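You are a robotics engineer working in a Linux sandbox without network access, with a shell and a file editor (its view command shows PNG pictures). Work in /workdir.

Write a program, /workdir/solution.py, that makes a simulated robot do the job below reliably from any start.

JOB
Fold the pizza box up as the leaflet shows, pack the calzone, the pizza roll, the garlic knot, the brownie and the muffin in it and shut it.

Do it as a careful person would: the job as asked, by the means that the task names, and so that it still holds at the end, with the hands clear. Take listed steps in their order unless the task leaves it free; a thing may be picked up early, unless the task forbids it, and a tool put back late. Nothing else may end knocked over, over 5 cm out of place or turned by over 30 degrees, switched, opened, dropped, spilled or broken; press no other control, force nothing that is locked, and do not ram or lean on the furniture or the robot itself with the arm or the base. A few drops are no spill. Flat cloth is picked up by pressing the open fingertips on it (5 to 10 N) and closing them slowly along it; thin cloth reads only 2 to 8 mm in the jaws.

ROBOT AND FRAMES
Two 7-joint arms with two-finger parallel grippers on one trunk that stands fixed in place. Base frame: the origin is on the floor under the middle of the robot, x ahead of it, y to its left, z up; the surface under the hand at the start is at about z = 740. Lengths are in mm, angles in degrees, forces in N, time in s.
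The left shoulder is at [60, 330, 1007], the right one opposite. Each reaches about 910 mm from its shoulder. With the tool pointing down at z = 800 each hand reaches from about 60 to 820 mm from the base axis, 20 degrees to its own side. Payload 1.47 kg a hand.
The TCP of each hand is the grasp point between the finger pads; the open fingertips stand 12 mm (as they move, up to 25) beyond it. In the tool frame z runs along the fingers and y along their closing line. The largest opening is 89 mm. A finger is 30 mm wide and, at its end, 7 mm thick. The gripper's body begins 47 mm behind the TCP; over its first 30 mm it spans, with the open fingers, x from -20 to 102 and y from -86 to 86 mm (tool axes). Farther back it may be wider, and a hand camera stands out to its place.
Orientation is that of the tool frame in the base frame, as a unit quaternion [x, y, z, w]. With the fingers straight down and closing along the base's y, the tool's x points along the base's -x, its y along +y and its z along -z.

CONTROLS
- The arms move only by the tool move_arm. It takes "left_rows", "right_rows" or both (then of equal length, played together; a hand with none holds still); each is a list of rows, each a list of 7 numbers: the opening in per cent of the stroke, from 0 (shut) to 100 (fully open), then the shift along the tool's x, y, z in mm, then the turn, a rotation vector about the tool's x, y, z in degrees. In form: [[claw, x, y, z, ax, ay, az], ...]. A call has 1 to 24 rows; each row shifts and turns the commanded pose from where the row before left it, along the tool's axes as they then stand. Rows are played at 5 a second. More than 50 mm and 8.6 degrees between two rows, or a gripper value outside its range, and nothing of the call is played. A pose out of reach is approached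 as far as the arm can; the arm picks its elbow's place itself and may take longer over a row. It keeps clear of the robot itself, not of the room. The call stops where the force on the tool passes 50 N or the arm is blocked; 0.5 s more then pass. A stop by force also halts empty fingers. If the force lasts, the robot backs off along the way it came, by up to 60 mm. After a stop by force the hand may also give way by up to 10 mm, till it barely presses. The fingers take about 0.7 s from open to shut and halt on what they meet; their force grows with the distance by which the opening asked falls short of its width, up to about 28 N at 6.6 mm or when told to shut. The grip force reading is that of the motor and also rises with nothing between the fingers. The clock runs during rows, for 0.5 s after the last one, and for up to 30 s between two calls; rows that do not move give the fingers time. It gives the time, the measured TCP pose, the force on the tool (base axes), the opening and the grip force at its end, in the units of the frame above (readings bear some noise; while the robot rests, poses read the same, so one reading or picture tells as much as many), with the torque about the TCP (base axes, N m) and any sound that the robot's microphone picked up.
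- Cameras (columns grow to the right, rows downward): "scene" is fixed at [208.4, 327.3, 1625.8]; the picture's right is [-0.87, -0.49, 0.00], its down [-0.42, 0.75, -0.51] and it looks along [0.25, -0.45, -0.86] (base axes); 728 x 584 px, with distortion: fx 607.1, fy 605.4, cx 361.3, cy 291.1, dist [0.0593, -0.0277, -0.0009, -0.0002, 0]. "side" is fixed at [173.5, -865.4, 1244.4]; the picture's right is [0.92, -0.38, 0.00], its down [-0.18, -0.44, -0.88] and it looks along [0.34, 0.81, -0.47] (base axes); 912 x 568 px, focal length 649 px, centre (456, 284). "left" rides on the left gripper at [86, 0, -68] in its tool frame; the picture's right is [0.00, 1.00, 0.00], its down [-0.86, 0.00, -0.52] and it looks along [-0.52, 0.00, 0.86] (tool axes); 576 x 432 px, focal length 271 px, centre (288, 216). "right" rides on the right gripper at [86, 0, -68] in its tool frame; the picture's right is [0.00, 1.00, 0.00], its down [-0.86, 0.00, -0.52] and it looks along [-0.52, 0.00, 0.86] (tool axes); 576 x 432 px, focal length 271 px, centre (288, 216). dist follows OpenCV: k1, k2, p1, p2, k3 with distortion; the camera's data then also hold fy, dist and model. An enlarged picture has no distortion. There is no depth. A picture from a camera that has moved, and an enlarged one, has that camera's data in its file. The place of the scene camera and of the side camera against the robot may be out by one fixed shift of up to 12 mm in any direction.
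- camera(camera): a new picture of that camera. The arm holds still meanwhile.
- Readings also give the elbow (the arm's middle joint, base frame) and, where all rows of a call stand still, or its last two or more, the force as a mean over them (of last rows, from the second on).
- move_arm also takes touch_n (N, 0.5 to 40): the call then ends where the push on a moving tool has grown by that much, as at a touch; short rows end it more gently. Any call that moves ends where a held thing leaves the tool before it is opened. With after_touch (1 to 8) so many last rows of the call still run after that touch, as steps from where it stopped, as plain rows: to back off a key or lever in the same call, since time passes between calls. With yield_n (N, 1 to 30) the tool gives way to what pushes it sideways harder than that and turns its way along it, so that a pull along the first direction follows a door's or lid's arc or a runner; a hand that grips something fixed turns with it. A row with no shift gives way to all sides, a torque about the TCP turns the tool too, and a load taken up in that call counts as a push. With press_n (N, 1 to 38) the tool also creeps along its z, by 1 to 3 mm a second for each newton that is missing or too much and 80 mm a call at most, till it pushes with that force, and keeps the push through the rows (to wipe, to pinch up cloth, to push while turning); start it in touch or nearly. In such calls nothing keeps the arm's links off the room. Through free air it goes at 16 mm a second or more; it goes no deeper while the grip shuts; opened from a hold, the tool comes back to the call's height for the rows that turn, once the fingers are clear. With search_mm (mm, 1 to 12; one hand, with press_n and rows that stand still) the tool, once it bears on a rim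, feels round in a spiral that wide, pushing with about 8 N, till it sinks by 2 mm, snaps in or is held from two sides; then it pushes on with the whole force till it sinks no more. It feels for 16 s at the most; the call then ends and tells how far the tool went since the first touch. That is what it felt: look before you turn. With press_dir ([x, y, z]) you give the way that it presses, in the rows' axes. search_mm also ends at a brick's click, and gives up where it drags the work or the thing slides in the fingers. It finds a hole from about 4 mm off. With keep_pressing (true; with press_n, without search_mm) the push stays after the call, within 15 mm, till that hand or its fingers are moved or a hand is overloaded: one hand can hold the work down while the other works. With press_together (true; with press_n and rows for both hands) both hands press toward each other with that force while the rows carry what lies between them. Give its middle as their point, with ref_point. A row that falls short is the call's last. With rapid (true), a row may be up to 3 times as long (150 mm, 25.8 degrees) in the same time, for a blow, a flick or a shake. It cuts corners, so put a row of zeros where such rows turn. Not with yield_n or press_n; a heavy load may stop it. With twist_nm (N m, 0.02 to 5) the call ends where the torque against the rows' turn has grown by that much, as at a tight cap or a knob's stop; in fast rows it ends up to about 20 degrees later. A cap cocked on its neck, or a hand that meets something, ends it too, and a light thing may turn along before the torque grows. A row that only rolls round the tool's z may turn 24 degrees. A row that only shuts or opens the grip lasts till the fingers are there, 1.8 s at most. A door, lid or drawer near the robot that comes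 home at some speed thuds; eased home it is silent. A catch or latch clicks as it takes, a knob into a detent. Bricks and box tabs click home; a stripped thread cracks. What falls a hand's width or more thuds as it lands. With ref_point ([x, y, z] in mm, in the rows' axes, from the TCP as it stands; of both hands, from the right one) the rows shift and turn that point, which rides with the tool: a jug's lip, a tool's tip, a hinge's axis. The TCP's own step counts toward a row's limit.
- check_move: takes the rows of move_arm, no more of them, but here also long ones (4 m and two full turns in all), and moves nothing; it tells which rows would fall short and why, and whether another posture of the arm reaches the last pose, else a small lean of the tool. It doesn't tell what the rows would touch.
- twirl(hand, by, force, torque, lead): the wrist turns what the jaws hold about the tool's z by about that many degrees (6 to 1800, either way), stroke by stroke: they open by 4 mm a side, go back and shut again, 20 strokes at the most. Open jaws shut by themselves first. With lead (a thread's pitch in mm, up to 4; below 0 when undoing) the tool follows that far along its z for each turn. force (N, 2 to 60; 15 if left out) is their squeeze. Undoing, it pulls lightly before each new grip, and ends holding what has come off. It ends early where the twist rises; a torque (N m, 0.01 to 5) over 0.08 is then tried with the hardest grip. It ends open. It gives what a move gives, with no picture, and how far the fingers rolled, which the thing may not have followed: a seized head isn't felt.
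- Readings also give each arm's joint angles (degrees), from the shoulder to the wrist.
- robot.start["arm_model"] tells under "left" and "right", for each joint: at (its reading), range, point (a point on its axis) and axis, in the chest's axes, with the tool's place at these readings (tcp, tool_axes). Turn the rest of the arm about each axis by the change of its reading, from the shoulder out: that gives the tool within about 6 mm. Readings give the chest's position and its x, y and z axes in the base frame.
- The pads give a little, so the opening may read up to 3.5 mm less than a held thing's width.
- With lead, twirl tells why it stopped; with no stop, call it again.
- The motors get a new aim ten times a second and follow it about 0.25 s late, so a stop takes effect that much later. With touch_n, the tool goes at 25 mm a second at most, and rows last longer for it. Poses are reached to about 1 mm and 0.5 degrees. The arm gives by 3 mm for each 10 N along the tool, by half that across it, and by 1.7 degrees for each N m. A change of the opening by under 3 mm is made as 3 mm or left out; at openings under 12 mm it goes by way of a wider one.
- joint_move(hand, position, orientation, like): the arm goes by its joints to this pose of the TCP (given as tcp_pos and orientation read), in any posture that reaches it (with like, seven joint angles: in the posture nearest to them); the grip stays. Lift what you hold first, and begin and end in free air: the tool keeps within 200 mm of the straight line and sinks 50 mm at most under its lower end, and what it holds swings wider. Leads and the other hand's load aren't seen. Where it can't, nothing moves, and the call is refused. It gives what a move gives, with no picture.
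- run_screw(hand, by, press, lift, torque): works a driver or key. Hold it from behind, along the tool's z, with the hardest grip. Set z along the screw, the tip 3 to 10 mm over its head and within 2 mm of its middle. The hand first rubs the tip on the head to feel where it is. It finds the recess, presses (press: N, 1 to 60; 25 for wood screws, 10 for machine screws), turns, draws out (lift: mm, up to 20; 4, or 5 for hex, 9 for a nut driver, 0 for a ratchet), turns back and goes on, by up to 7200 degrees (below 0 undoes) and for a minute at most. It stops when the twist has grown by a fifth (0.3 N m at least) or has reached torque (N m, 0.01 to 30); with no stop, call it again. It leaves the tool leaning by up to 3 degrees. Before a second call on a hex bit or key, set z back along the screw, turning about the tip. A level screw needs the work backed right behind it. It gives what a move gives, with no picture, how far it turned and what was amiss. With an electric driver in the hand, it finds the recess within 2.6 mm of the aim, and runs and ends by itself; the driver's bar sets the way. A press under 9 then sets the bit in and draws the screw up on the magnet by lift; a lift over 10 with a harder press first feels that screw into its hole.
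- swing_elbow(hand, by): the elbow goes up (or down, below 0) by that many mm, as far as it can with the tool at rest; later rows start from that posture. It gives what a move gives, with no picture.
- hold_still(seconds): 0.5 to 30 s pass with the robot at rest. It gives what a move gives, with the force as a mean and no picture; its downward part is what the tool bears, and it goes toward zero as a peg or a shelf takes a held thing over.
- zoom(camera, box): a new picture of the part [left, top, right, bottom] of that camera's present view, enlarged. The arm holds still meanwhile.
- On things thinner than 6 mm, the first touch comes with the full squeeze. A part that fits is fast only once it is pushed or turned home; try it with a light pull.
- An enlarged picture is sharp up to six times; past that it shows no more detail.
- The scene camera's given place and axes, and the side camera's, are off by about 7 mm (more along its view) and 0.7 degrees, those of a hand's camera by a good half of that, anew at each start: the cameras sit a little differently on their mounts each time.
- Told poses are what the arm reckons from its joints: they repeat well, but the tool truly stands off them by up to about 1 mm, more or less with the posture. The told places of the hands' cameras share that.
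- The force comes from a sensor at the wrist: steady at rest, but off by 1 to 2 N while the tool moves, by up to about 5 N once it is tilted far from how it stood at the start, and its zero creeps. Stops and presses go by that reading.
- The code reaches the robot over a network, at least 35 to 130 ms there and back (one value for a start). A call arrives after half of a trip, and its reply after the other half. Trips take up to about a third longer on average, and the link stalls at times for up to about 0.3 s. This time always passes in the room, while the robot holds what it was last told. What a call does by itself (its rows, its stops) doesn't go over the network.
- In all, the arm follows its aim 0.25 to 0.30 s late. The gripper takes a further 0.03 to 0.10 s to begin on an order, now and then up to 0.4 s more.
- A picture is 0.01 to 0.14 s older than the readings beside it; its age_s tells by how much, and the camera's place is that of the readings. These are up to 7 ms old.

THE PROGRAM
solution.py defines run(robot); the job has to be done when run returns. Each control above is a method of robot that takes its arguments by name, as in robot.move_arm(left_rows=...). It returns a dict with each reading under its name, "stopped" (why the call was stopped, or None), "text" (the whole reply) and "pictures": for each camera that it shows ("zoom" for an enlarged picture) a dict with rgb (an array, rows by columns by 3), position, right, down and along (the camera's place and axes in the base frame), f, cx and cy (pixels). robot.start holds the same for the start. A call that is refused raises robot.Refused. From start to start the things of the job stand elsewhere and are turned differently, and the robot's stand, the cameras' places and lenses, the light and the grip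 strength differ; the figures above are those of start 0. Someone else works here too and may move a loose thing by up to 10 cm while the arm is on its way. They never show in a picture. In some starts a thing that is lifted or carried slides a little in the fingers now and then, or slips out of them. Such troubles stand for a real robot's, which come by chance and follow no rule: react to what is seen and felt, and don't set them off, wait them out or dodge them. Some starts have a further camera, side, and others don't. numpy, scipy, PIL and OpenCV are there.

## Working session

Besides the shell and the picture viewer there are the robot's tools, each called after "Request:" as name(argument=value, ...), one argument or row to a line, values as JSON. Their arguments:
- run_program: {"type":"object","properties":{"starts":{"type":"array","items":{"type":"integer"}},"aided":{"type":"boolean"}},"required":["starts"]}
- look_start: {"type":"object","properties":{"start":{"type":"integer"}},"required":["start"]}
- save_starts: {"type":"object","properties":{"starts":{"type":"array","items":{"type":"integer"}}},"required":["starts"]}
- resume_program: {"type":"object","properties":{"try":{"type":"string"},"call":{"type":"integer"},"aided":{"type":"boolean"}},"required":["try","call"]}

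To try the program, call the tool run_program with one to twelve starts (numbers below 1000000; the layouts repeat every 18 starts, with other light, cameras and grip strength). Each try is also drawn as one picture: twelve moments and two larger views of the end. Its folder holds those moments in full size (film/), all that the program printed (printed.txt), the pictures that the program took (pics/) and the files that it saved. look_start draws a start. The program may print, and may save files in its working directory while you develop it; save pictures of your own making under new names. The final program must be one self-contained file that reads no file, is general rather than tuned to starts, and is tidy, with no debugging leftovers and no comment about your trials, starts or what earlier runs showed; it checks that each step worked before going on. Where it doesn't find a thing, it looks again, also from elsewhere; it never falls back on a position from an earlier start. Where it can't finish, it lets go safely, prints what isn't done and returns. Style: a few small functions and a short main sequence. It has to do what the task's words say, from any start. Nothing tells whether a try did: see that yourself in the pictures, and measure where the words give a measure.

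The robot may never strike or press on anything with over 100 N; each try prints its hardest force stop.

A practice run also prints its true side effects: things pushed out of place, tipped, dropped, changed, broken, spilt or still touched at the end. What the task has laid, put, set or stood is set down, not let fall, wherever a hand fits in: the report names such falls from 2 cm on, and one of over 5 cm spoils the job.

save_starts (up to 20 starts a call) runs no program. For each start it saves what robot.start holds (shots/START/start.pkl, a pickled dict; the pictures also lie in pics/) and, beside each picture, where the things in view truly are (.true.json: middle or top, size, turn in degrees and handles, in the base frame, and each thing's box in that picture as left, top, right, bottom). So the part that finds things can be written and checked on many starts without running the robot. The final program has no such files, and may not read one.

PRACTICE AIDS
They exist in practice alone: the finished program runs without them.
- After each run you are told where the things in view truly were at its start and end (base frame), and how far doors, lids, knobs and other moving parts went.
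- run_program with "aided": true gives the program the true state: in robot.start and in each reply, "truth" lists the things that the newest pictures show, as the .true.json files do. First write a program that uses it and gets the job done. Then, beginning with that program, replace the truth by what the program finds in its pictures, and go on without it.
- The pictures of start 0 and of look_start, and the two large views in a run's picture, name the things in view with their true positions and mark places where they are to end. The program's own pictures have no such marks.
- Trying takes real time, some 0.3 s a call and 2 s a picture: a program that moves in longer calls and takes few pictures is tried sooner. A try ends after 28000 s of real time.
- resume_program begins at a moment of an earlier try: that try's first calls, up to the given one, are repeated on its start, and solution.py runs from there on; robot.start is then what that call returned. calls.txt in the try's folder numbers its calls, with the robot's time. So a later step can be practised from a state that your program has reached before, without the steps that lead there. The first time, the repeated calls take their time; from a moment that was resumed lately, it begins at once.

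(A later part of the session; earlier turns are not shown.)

```bash
cd /workdir; ls; wc -l src/*
```

```text
grip.py
k1.py
k2.py
k3.py
kin.py
lg.sh
lg2.sh
mk.py
mont.py
old
pics
runs
shots
sm.sh
solution.py
src
src_045
src_048
src_072
st.sh
start0
t.py
tools.py
v
zm.sh
  179 src/a_rig.py
  120 src/b_see.py
  111 src/b_spot.py
  306 src/c_fold.py
  153 src/d_lid.py
   93 src/e_food.py
   68 src/f_shut.py
   89 src/z_dev.py
 1119 total
```

```bash
cd /workdir; cat src/a_rig.py src/c_fold.py
```

```text
"""Folds a pizza box from its flat blank, packs five pieces of food and shuts the lid."""
import re
from collections import namedtuple

import cv2
import numpy as np
from scipy import ndimage, optimize
from scipy.spatial.transform import Rotation

X, Y, Z = np.eye(3)
DOWN = np.diag([-1.0, 1.0, -1.0])
HANDS = ("left", "right")
SHOULDER = {"left": np.array([60.0, 330.0]), "right": np.array([60.0, -330.0])}
MID_YAW = {"left": 130, "right": -120}
MM_PER_CLAW = 0.887
TABLE = 740.0


class Failed(Exception):
    """A step could not be done."""


# ---------------------------------------------------------------- arms

def rot(axis, degrees):
    return Rotation.from_rotvec(np.asarray(axis, float) * degrees, degrees=True).as_matrix()


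def cos_sin(degrees):
    return np.cos(np.radians(degrees)), np.sin(np.radians(degrees))


def join(angles):
    """Tool axes from [swing about x, swing about y, yaw], all zero when pointing down."""
    return rot([angles[0], angles[1], 0], 1) @ rot(Z, angles[2]) @ DOWN


def split(axes, near_yaw):
    """The inverse of join, with the yaw nearest to near_yaw."""
    normal = np.cross(-Z, axes[:, 2])
    size = np.linalg.norm(normal)
    swing = normal / max(size, 1e-12) * np.degrees(np.arctan2(size, -axes[2, 2]))
    flat = rot(swing, -1) @ axes @ DOWN
    yaw = np.degrees(np.arctan2(flat[1, 0], flat[0, 0]))
    return np.r_[swing[:2], (yaw - near_yaw + 180) % 360 - 180 + near_yaw]


def tip_pose(point, axes, claw, finger=0):
    """Pose that puts the fingertips' middle (finger 0) or one pad's end (finger +-1, along tool y) at point."""
    beyond = np.interp(claw, [0, 12, 25, 50, 75, 100], [24.4, 25.1, 25.0, 23.5, 19.5, 12.2])
    return np.asarray(point) - axes @ [0, finger * claw * MM_PER_CLAW / 2, beyond], axes, claw


class Arms:
    """Moves the hands through poses (position, axes, claw) given in the base frame."""

    def __init__(self, robot):
        self.robot = robot
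        self.now, self.clicks = dict(robot.start), 0
        self.aim = {h: (*self.pose(h), min(100.0, self.width(h) / MM_PER_CLAW)) for h in HANDS}

    def call(self, name, **arguments):
        reply = getattr(self.robot, name)(**arguments)
        self.now.update(reply)
        self.clicks += bool(re.search("heard:.*click", reply["text"]))
        return reply

    def pose(self, hand):
        axes = Rotation.from_quat(self.now[hand + "_orientation"]).as_matrix()
        return np.array(self.now[hand + "_tcp_pos"], float), axes

    def force(self, hand):
        return np.array(self.now[hand + "_ft_force"], float)

    def width(self, hand):
        return self.now[hand + "_gripper_width"]

    def sync(self, hand):
        self.aim[hand] = (*self.pose(hand), self.aim[hand][2])

    def row_ends(self, ways, step, turn):
        """Cuts the ways into rows, the same number for each hand."""
        ends = {h: [self.aim[h]] for h in ways}
        for goals in zip(*ways.values()):
            legs, count = {}, 1
            for hand, (position, axes, claw) in zip(ways, goals):
                here = ends[hand][-1]
                first, last = split(here[1], MID_YAW[hand]), split(axes, MID_YAW[hand])
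                if abs(last[2] - first[2]) > 335:
                    last = split(axes, first[2])
                legs[hand] = np.r_[here[0], first, here[2]], np.r_[position, last, claw]
                change = np.abs(legs[hand][1] - legs[hand][0])
                rows = max(np.linalg.norm(change[:3]) / step, (np.hypot(*change[3:5]) + change[5]) / turn)
                count = max(count, int(np.ceil(rows - 1e-6)))
            for hand, (first, last) in legs.items():
                ends[hand] += [(s[:3], join(s[3:6]), s[6]) for s in np.linspace(first, last, count + 1)[1:]]
        return ends

    def move(self, ways, step=30, turn=8, carrying=False, **options):
        """Plays one way (a list of poses) per hand; returns why it was stopped, or None."""
        ends, begin = self.row_ends(ways, step, turn), 0
        while begin < len(ends[next(iter(ways))]) - 1:
            parts = {h: [self.aim[h], *poses[begin + 1:begin + 25]] for h, poses in ends.items()}
            rows = {h + "_rows": [row(a, b) for a, b in zip(p, p[1:])] for h, p in parts.items()}
            stopped = self.call("move_arm", **rows, **options)["stopped"]
            self.aim.update({h: poses[-1] for h, poses in parts.items()})
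            if not stopped:
                begin += 24
                continue
            at = int((re.findall(r"row (\d+)", stopped) or [1])[0])
            ends.update({h: [self.aim[h]] * (len(ends[next(iter(ways))])) for h in HANDS if h not in ends})
            self.aim.update({h: (*self.pose(h), ends[h][begin + at][2]) for h in HANDS})
            if carrying or "left the tool" not in stopped:
                return stopped
            begin += max(0, at - 2)
        return None

    def work(self, hand, *poses, step=12):
        """A move in touch with the work."""
        stopped = self.move({hand: poses}, step)
        if stopped:
            raise Failed(f"the {hand} hand was stopped: {stopped}")

    def travel(self, hand, *poses, step=40):
        """A move through free air that is checked for having arrived."""
        for _ in range(3):
            self.work(hand, *poses, step=step)
            (position, axes), goal = self.pose(hand), poses[-1]
            turn_left = np.degrees(Rotation.from_matrix(axes.T @ goal[1]).magnitude())
            if np.linalg.norm(position - goal[0]) < 3.5 and turn_left < 1.5:
                return
            print('SHORT', hand, position - goal[0], turn_left, self.now[hand + '_joint angles'])  # DEV
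            self.sync(hand)
            poses = [goal]
        raise Failed(f"the {hand} hand does not reach {np.round(goal[0])}")

    def pinch(self, hand, pose, what, least=1.5, most=7):
        """Shuts the hand at that pose and checks by the opening that it holds card."""
        self.work(hand, pose)
        if not least < self.width(hand) < most:
            raise Failed(f"the {hand} hand did not get hold of {what} ({self.width(hand)} mm)")

    def shifted(self, hand, by=(0, 0, 0), claw=None):
        position, axes, now = self.aim[hand]
        return position + by, axes, now if claw is None else claw

    def touch(self, hand, by, newtons=2):
        """Moves by at most that much and tells whether something was touched."""
        return bool(self.move({hand: [self.shifted(hand, by)]}, step=4, touch_n=newtons))

    def swing_elbow(self, hand, height):
        """Lowers the elbow to that height, out of the other arm's way."""
        over = self.now[hand + "_elbow"][2] - height
        print('   elbow', self.now[hand + "_elbow"])  # DEV
        if over > 20:
            self.call("swing_elbow", hand=hand, by=-over)
            print('   elbow', self.now[hand + "_elbow"], self.now[hand + '_joint angles'])  # DEV

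    def jump(self, hand, position, axes):
        """Goes there by the joints, the left elbow up and the right one out, so that the arms clear each other."""
        reach = np.asarray(position)[:2] - SHOULDER[hand]
        azimuth, yaw = np.degrees(np.arctan2(reach[1], reach[0])), split(axes, MID_YAW[hand])[2]
        if hand == "left":
            like = [-azimuth, 0, 0, 110, 0, 70, yaw - azimuth - 180]
        else:
            like = [azimuth - 66, 59, 74, 118, -67, 63, azimuth - yaw - 137]
        try:
            self.call("joint_move", hand=hand, position=[float(x) for x in position],
                      orientation=Rotation.from_matrix(axes).as_quat().tolist(),
                      like=np.clip(like, -170, 170).tolist())
            self.sync(hand)
        except self.robot.Refused:
            print('   jump refused', hand, position)  # DEV
            self.travel(hand, (np.array(position, float), axes, self.aim[hand][2]))


def row(start, end):
    turn = Rotation.from_matrix(start[1].T @ end[1]).as_rotvec(degrees=True)
    return [float(x) for x in (end[2], *start[1].T @ (end[0] - start[0]), *turn)]


# ---------------------------------------------------------------- folding

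HOME, HOME_YAW = np.array([430.0, -155.0]), -5
SIDE = {"left": -1, "right": 1}
OTHER = {"left": "right", "right": "left"}


class Edge:
    """One hand's fingertip poses at one side of the box, by distance out from the middle, up and along."""

    def __init__(self, box, hand, out, yaw=None):
        self.box, self.hand, self.out, self.floor = box, hand, out, 0.0
        self.yaw = -90 * SIDE[hand] if yaw is None else yaw
        self.along = np.abs(np.cross(Z, out))

    def pose(self, out, z, claw, lean=0, along=0, finger=1):
        """finger is 1 for the outer pad, -1 for the inner one, 0 for their middle; lean tips the hand outward."""
        axes = rot(np.cross(Z, self.out), lean) @ join([0, 0, self.yaw])
        point = self.box.at(*(self.out * out + self.along * along + Z * (z + self.floor)))
        return tip_pose(point, self.box.axes @ axes, claw, finger * np.sign(axes[:, 1] @ self.out))

    def push(self, arms):
        """The force with which the hand pushes inward."""
        return arms.force(self.hand) @ self.box.axes @ self.out


def rise(arms, hand, height=90):
    """Takes the hand straight up until its TCP is that high over the table."""
    arms.travel(hand, arms.shifted(hand, Z * max(0, TABLE + height - arms.aim[hand][0][2])))


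def hover(arms, hand, pose, height=90):
    """Goes up, across and down to the pose."""
    level = max(TABLE + height, pose[0][2])
    up = arms.shifted(hand, Z * max(0, level - arms.aim[hand][0][2]))
    arms.travel(hand, up, (np.r_[pose[0][:2], level], *pose[1:]), pose)


def press_down(arms, hand, newtons):
    """Presses on the card under the fingertips without dragging it."""
    away = np.r_[arms.aim[hand][0][:2] - SHOULDER[hand], 0]
    arms.work(hand, arms.shifted(hand, -newtons * (Z / 2.2 + 0.2 * away / np.linalg.norm(away))), step=4)


def brace(arms, edge, out):
    """Sets the outer finger on the table against the card's edge and the inner finger on the card."""
    hover(arms, edge.hand, edge.pose(out + 4, 10, 100, 1.5))
    arms.touch(edge.hand, -16 * Z)
    arms.work(edge.hand, arms.shifted(edge.hand, edge.box.axes @ edge.out * -4))


def pry_up(arms, edge, hinge, length, height):
    """Lifts a flat panel's edge that high with a pad pressed against it, so that it stays a little off the table."""
    hand, rim, newtons = edge.hand, hinge + length, 14.5
    aim, outward = np.array([rim - newtons / 1.7, -0.5]), np.array([1, 0])
    arms.work(hand, edge.pose(rim + 5, -0.7, 60, 5))
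    arms.work(hand, edge.pose(*aim, 60, 5), step=3)
    for stroke in range(9):
        lifted = aim[1] + arms.pose(hand)[0][2] - arms.aim[hand][0][2]
        log(arms, 'arc %.1f' % lifted, edge)  # DEV
        outward = np.array(cos_sin(np.degrees(np.arcsin(np.clip(lifted / length, 0, 1)))))
        if lifted > height or (stroke and edge.push(arms) < 2):
            break
        lacking = newtons - outward @ [edge.push(arms), arms.force(hand)[2]]
        aim += length / 7 * outward[::-1] * [-1, 1] - np.clip(lacking / 1.7, -3, 3) * outward
        arms.work(hand, edge.pose(*aim, 60, 5), step=2 if stroke else 1)
    arms.work(hand, edge.pose(*([hinge, 0] + (length + 8) * outward), 60, 5), edge.pose(rim + 6, 0.4 * length, 60, 8))
    log(arms, 'pried', edge, True)  # DEV


def find_floor(arms, edge, out):
    """Feels for the table with the outer fingertip."""
    edge.floor = 0.0
    hover(arms, edge.hand, edge.pose(out, 8, 60, 5))
    if not arms.touch(edge.hand, -14 * Z):
        raise Failed("the table was not felt")
    edge.floor = arms.aim[edge.hand][0][2] - edge.pose(out, 0, 60, 5)[0][2]


def fold_side(arms, edge):
    """Folds a raised side wall well past upright and holds it there until the crease has set."""
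    way = [(136, 2.5, 60), (124, 3.5, 60), (117, 12, 60), (108, 19, 55), (98, 24, 45), (89, 26, 35),
           (72, 25, 35), (59, 19, 35)]
    arms.work(edge.hand, *[edge.pose(*p, 10) for p in way])
    log(arms, 'over', edge, True)  # DEV
    folded = edge.push(arms) > 2.5
    if folded:
        arms.call("hold_still", seconds=6)
    arms.work(edge.hand, edge.pose(75, 26, 35, 10), edge.pose(105, 26, 35, 5))
    return folded


def grip_side(arms, edge):
    """Takes hold of a standing side wall that is already between the fingers or below them."""
    arms.work(edge.hand, edge.pose(91, 7, 35, finger=0), step=20)
    arms.pinch(edge.hand, edge.pose(89, 7, 0, finger=0), "the side wall")


def find_blank(arms, eye):
    arms.jump("right", [330, -450, 1000], join([0, 0, -90]))
    eye.survey()


def raise_far_wall(arms, eye):
    hover(arms, "left", eye.stand(eye.box.at(-90, 20, 290), 90 + eye.box.yaw), 100)
    arms.jump("right", eye.box.at(120, -90, 160), join([0, 0, -90]))
    for _ in range(4):
        box = eye.box
        stop, edge = Edge(box, "left", -X), Edge(box, "right", X)
        find_floor(arms, edge, 137)
        eye.find_box(BLANK, -90, 20)
        if np.linalg.norm(eye.box.at(130, 0, 0) - box.at(130, 0, 0)) > 4:
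            continue
        brace(arms, stop, 130)
        press_down(arms, "left", 14)
        pry_up(arms, edge, 89, 41, 22)
        if fold_side(arms, edge):
            return grip_side(arms, edge)
        eye.find_box(NEAR_HALF, -90, 20)
    raise Failed("the far wall did not come up")


def draw_home(arms, eye):
    """Slides the blank by its far wall to where both hands reach all of it."""
    home = Box(HOME, HOME_YAW)
    nearer = min(home, eye.box, key=lambda box: box.centre[0])
    hover(arms, "left", eye.stand(nearer.at(-90, 20, 290), 90 + nearer.yaw), 100)
    for _ in range(3):
        position, axes, claw = arms.aim["right"]
        arms.work("right", (home.at(*eye.box.local(position)), home.axes @ eye.box.axes.T @ axes, claw), step=15)
        eye.box = home
        eye.find_box(NEAR_HALF, -90, 20)
        if np.linalg.norm(eye.box.centre - home.centre) < 8:
            return
    raise Failed("the blank did not follow the hand")


def raise_near_wall(arms, eye):
    for _ in range(3):
        stop, edge = Edge(eye.box, "right", X), Edge(eye.box, "left", -X)
        find_floor(arms, edge, 137)
        arms.work("right", stop.pose(94, 10, 100, 1.5))
        arms.touch("right", -16 * Z)
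        arms.work("right", arms.shifted("right", eye.box.axes @ stop.out * -3.5))
        press_down(arms, "right", 14)
        pry_up(arms, edge, 89, 41, 22)
        arms.work("right", stop.pose(94, 10, 100, 1.5), stop.pose(91, 10, 35, finger=0))
        grip_side(arms, stop)
        if fold_side(arms, edge):
            return
        eye.find_box(NEAR_HALF, -90, 20)
    raise Failed("the near wall did not come up")


def fold_ear(arms, edge, end):
    """Sweeps an ear round with the inner finger and squeezes it toward its wall."""
    def inner(out, along, claw, z=11):
        return edge.pose(out, z, claw, along=end * (along + 15), finger=-1)
    hover(arms, edge.hand, inner(122, 118, 14))
    arms.work(edge.hand, inner(80, 112, 14), inner(63, 99, 14), inner(62, 99, 58), inner(62, 70, 55),
              inner(66, 58, 45), inner(74, 56, 22))
    log(arms, 'ear', edge, True)  # DEV
    arms.work(edge.hand, inner(66, 58, 45), inner(60, 70, 55), inner(60, 102, 55))
    rise(arms, edge.hand)
    log(arms, 'eared', edge, True)  # DEV


def hold_base(arms, box, hand, v, newtons):
    """Presses the base down with the open fingertips, leaning away from the other hand."""
    axes = box.axes @ rot(X, 15 * SIDE[hand]) @ join([0, 0, 90 if hand == "left" else -270])
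    hover(arms, hand, tip_pose(box.at(0, v, 15), axes, 100))
    if not arms.touch(hand, -16 * Z):
        raise Failed("the base was not felt")
    press_down(arms, hand, newtons)
    log(arms, 'hold', hand=hand, box=box)  # DEV


def step_aside(arms, box, hand):
    """Takes the hand up and to its own end of the box."""
    rise(arms, hand, 110)
    arms.travel(hand, (box.at(0, -190 * SIDE[hand], 130), *arms.aim[hand][1:]))


def ears_left(arms, eye, end):
    """The sides at which an ear of that end of the box still sticks out over the table."""
    view = eye.look_from(eye.box.at(0, 70, 290), 90 + eye.box.yaw)
    print('   ears', np.round(view.tints(np.array([eye.box.at(u, 120 * end, 28) for u in (94, -94)])) - eye.grey, 2).tolist())  # DEV
    return [out for out in (X, -X) if eye.sees_card(view, 94 * out + [0, 120 * end, 28])[0]]


def fold_ears(arms, eye):
    arms.work("right", arms.shifted("right", claw=35))
    for hand, end, hold, newtons in (("right", -1, 55, 8), ("left", 1, -45, 14)):
        sides = [X, -X]
        for _ in range(3):
            step_aside(arms, eye.box, hand)
            hold_base(arms, eye.box, OTHER[hand], hold, newtons)
            for out in sides:
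                fold_ear(arms, Edge(eye.box, hand, out), end)
            if hand == "right":
                step_aside(arms, eye.box, hand)
            sides = ears_left(arms, eye, end)
            if not sides:
                break
        else:
            raise Failed("an ear stays out")


def on_inner_wall(edge, front, top, inner, claw=0):
    """The grip on the inner wall when the three creases of the front stand at these angles."""
    point = np.array([94, 1.5])
    for length, angle in ((43, front), (7, front + top), (7, front + top + inner)):
        point = point + length * np.array(cos_sin(angle))
    return edge.pose(*point, claw, 90 - angle, finger=0)


def between(edge, inner, outer):
    """The pose with the ends of the two pads at these (out, z) points."""
    span = np.subtract(outer, inner)
    lean = np.degrees(np.arctan2(-span[1], span[0]))
    return edge.pose(*inner, np.hypot(*span) / MM_PER_CLAW, lean, 52, finger=-1)


def raise_front_wall(arms, eye):
    """Gets a finger under the front panel, stands it up and starts the creases at its top."""
    VIEW[0] = 'left'  # DEV
    edge = Edge(eye.box, "left", Y, 180)
    find_floor(arms, edge, 192)
    press_down(arms, "right", 17)
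    held = arms.pose("right")[0]
    pry_up(arms, edge, 94, 89, 42)
    edge.box = eye.box = Box(eye.box.centre + arms.pose("right")[0] - held, eye.box.yaw)
    arms.work("left", edge.pose(190, 0.5, 100, 6), edge.pose(178, 1, 100, 6))
    log(arms, 'under', edge, True)  # DEV
    way = [(176, 8, 95, 8), (171, 20, 85, 12), (157, 42, 70, 15), (140, 56, 60, 20), (125, 63, 55, 20), (110, 67, 50, 20)]
    arms.work("left", *[edge.pose(*p) for p in way], step=5)
    log(arms, 'up', edge, True)  # DEV
    arms.work("left", edge.pose(116, 52, 30), on_inner_wall(edge, 60, 27, 3, 15))
    arms.pinch("left", on_inner_wall(edge, 60, 27, 3), "the inner wall")
    log(arms, 'grip', edge, True)  # DEV
    arms.work("left", on_inner_wall(edge, 30, 28, 8), on_inner_wall(edge, 6, 40, 12))
    offset = np.array([0, 3.0, -8])
    for top, inner in ((42, 16), (35, 25), (27, 45), (22, 65), (20, 80), (18, 97)):
        position, axes, claw = on_inner_wall(edge, 0, top, inner)
        arms.work("left", (position + edge.box.axes @ offset, axes, claw), step=4)
        offset += np.clip((arms.force("left") @ edge.box.axes - [0, -3, 17]) / 2.5, -5, 5) * [0, 1, 1]
        log(arms, 'turn %s' % offset, edge, inner > 90)  # DEV
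    arms.call("hold_still", seconds=5)
    arms.work("left", on_inner_wall(edge, 15, 20, 70), on_inner_wall(edge, 45, 15, 52),
              on_inner_wall(edge, 40, 15, 52, 35))
    log(arms, 'free', edge, True)  # DEV


def roll_inner_wall(arms, edge):
    """Backs the front wall with one finger while the other rolls the inner wall down, and pinches the two."""
    VIEW[0] = 'left'  # DEV
    hover(arms, "left", between(edge, (156, 28), (168, 19)), 115)
    way = [((132, 36), (142, 24)), ((112, 52), (124, 28)), ((90, 64), (110, 31)), ((80, 66), (106, 31)),
           ((76, 57), (106, 30))]
    arms.work("left", *[between(edge, *p) for p in way], step=8)
    log(arms, 'roll', edge, True)  # DEV
    for p in (((77, 46), (107, 28)), ((76, 36), (106, 26)), ((78, 27), (105, 22)), ((82, 20), (104, 17))):
        position, axes, claw = between(edge, *p)
        lag = np.clip(arms.aim["left"][0] - arms.pose("left")[0], -10, 10)
        arms.work("left", (position + lag, axes, claw), step=6)
        log(arms, 'roll', edge, True)  # DEV
    arms.work("left", edge.pose(94, 13, 22, 5, 52, 0), edge.pose(94, 13, 0, 5, 52, 0))
    log(arms, 'pinch', edge, True)  # DEV
    arms.work("left", edge.pose(91, 1, 0, 0, 52, 0), edge.pose(91, 7, 0, 0, 52, 0), step=3)
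    log(arms, 'down', edge, True)  # DEV
    return arms.width("left") > 7


def seat_tabs(arms, box):
    """Presses on the wall top with the right hand while the left one eases its pinch."""
    def tips(u, v, z, back=5, near=0):
        return tip_pose(box.at(u, v, z), box.axes @ rot(X, back) @ rot(Y, -near) @ join([0, 0, -90]), 0)
    hover(arms, "right", tip_pose(box.at(0, -120, 80), box.axes @ join([5, 0, -270]), 0))
    arms.travel("right", tips(0, -120, 80), tips(-60, -60, 75), tips(-62, 88, 62, 25, 8))
    clicks = arms.clicks
    for z in range(46, 27, -2):
        stopped = arms.move({"right": [tips(-62, 88, z, 25, 8)]}, 4)
        log(arms, 'seat', hand="right", box=box, pic=True)  # DEV
        if arms.force("right")[2] > 10 and not arms.aim["left"][2]:
            arms.move({"left": [arms.shifted("left", claw=13.5)] * 3})
            log(arms, 'ease', hand="right", box=box, pic=True)  # DEV
        if stopped or arms.force("right")[2] > (24 if arms.clicks > clicks else 31):
            break
    arms.move({"left": [arms.shifted("left", claw=30)]})
    log(arms, 'open', hand="right", box=box, pic=True)  # DEV
    arms.travel("right", tips(-62, 88, 62, 25, 8), tips(-60, -60, 75), tips(0, -170, 100))


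def lock_front_wall(arms, eye):
    clicks = arms.clicks
    for _ in range(3):
        if roll_inner_wall(arms, Edge(eye.box, "left", Y, 180)):
            seat_tabs(arms, eye.box)
        if arms.clicks > clicks:
            return
        arms.work("left", arms.shifted("left", claw=70))
        rise(arms, "left", 130)
        hold_base(arms, eye.box, "right", -45, 14)
    raise Failed("the tabs did not click into their slots")
```

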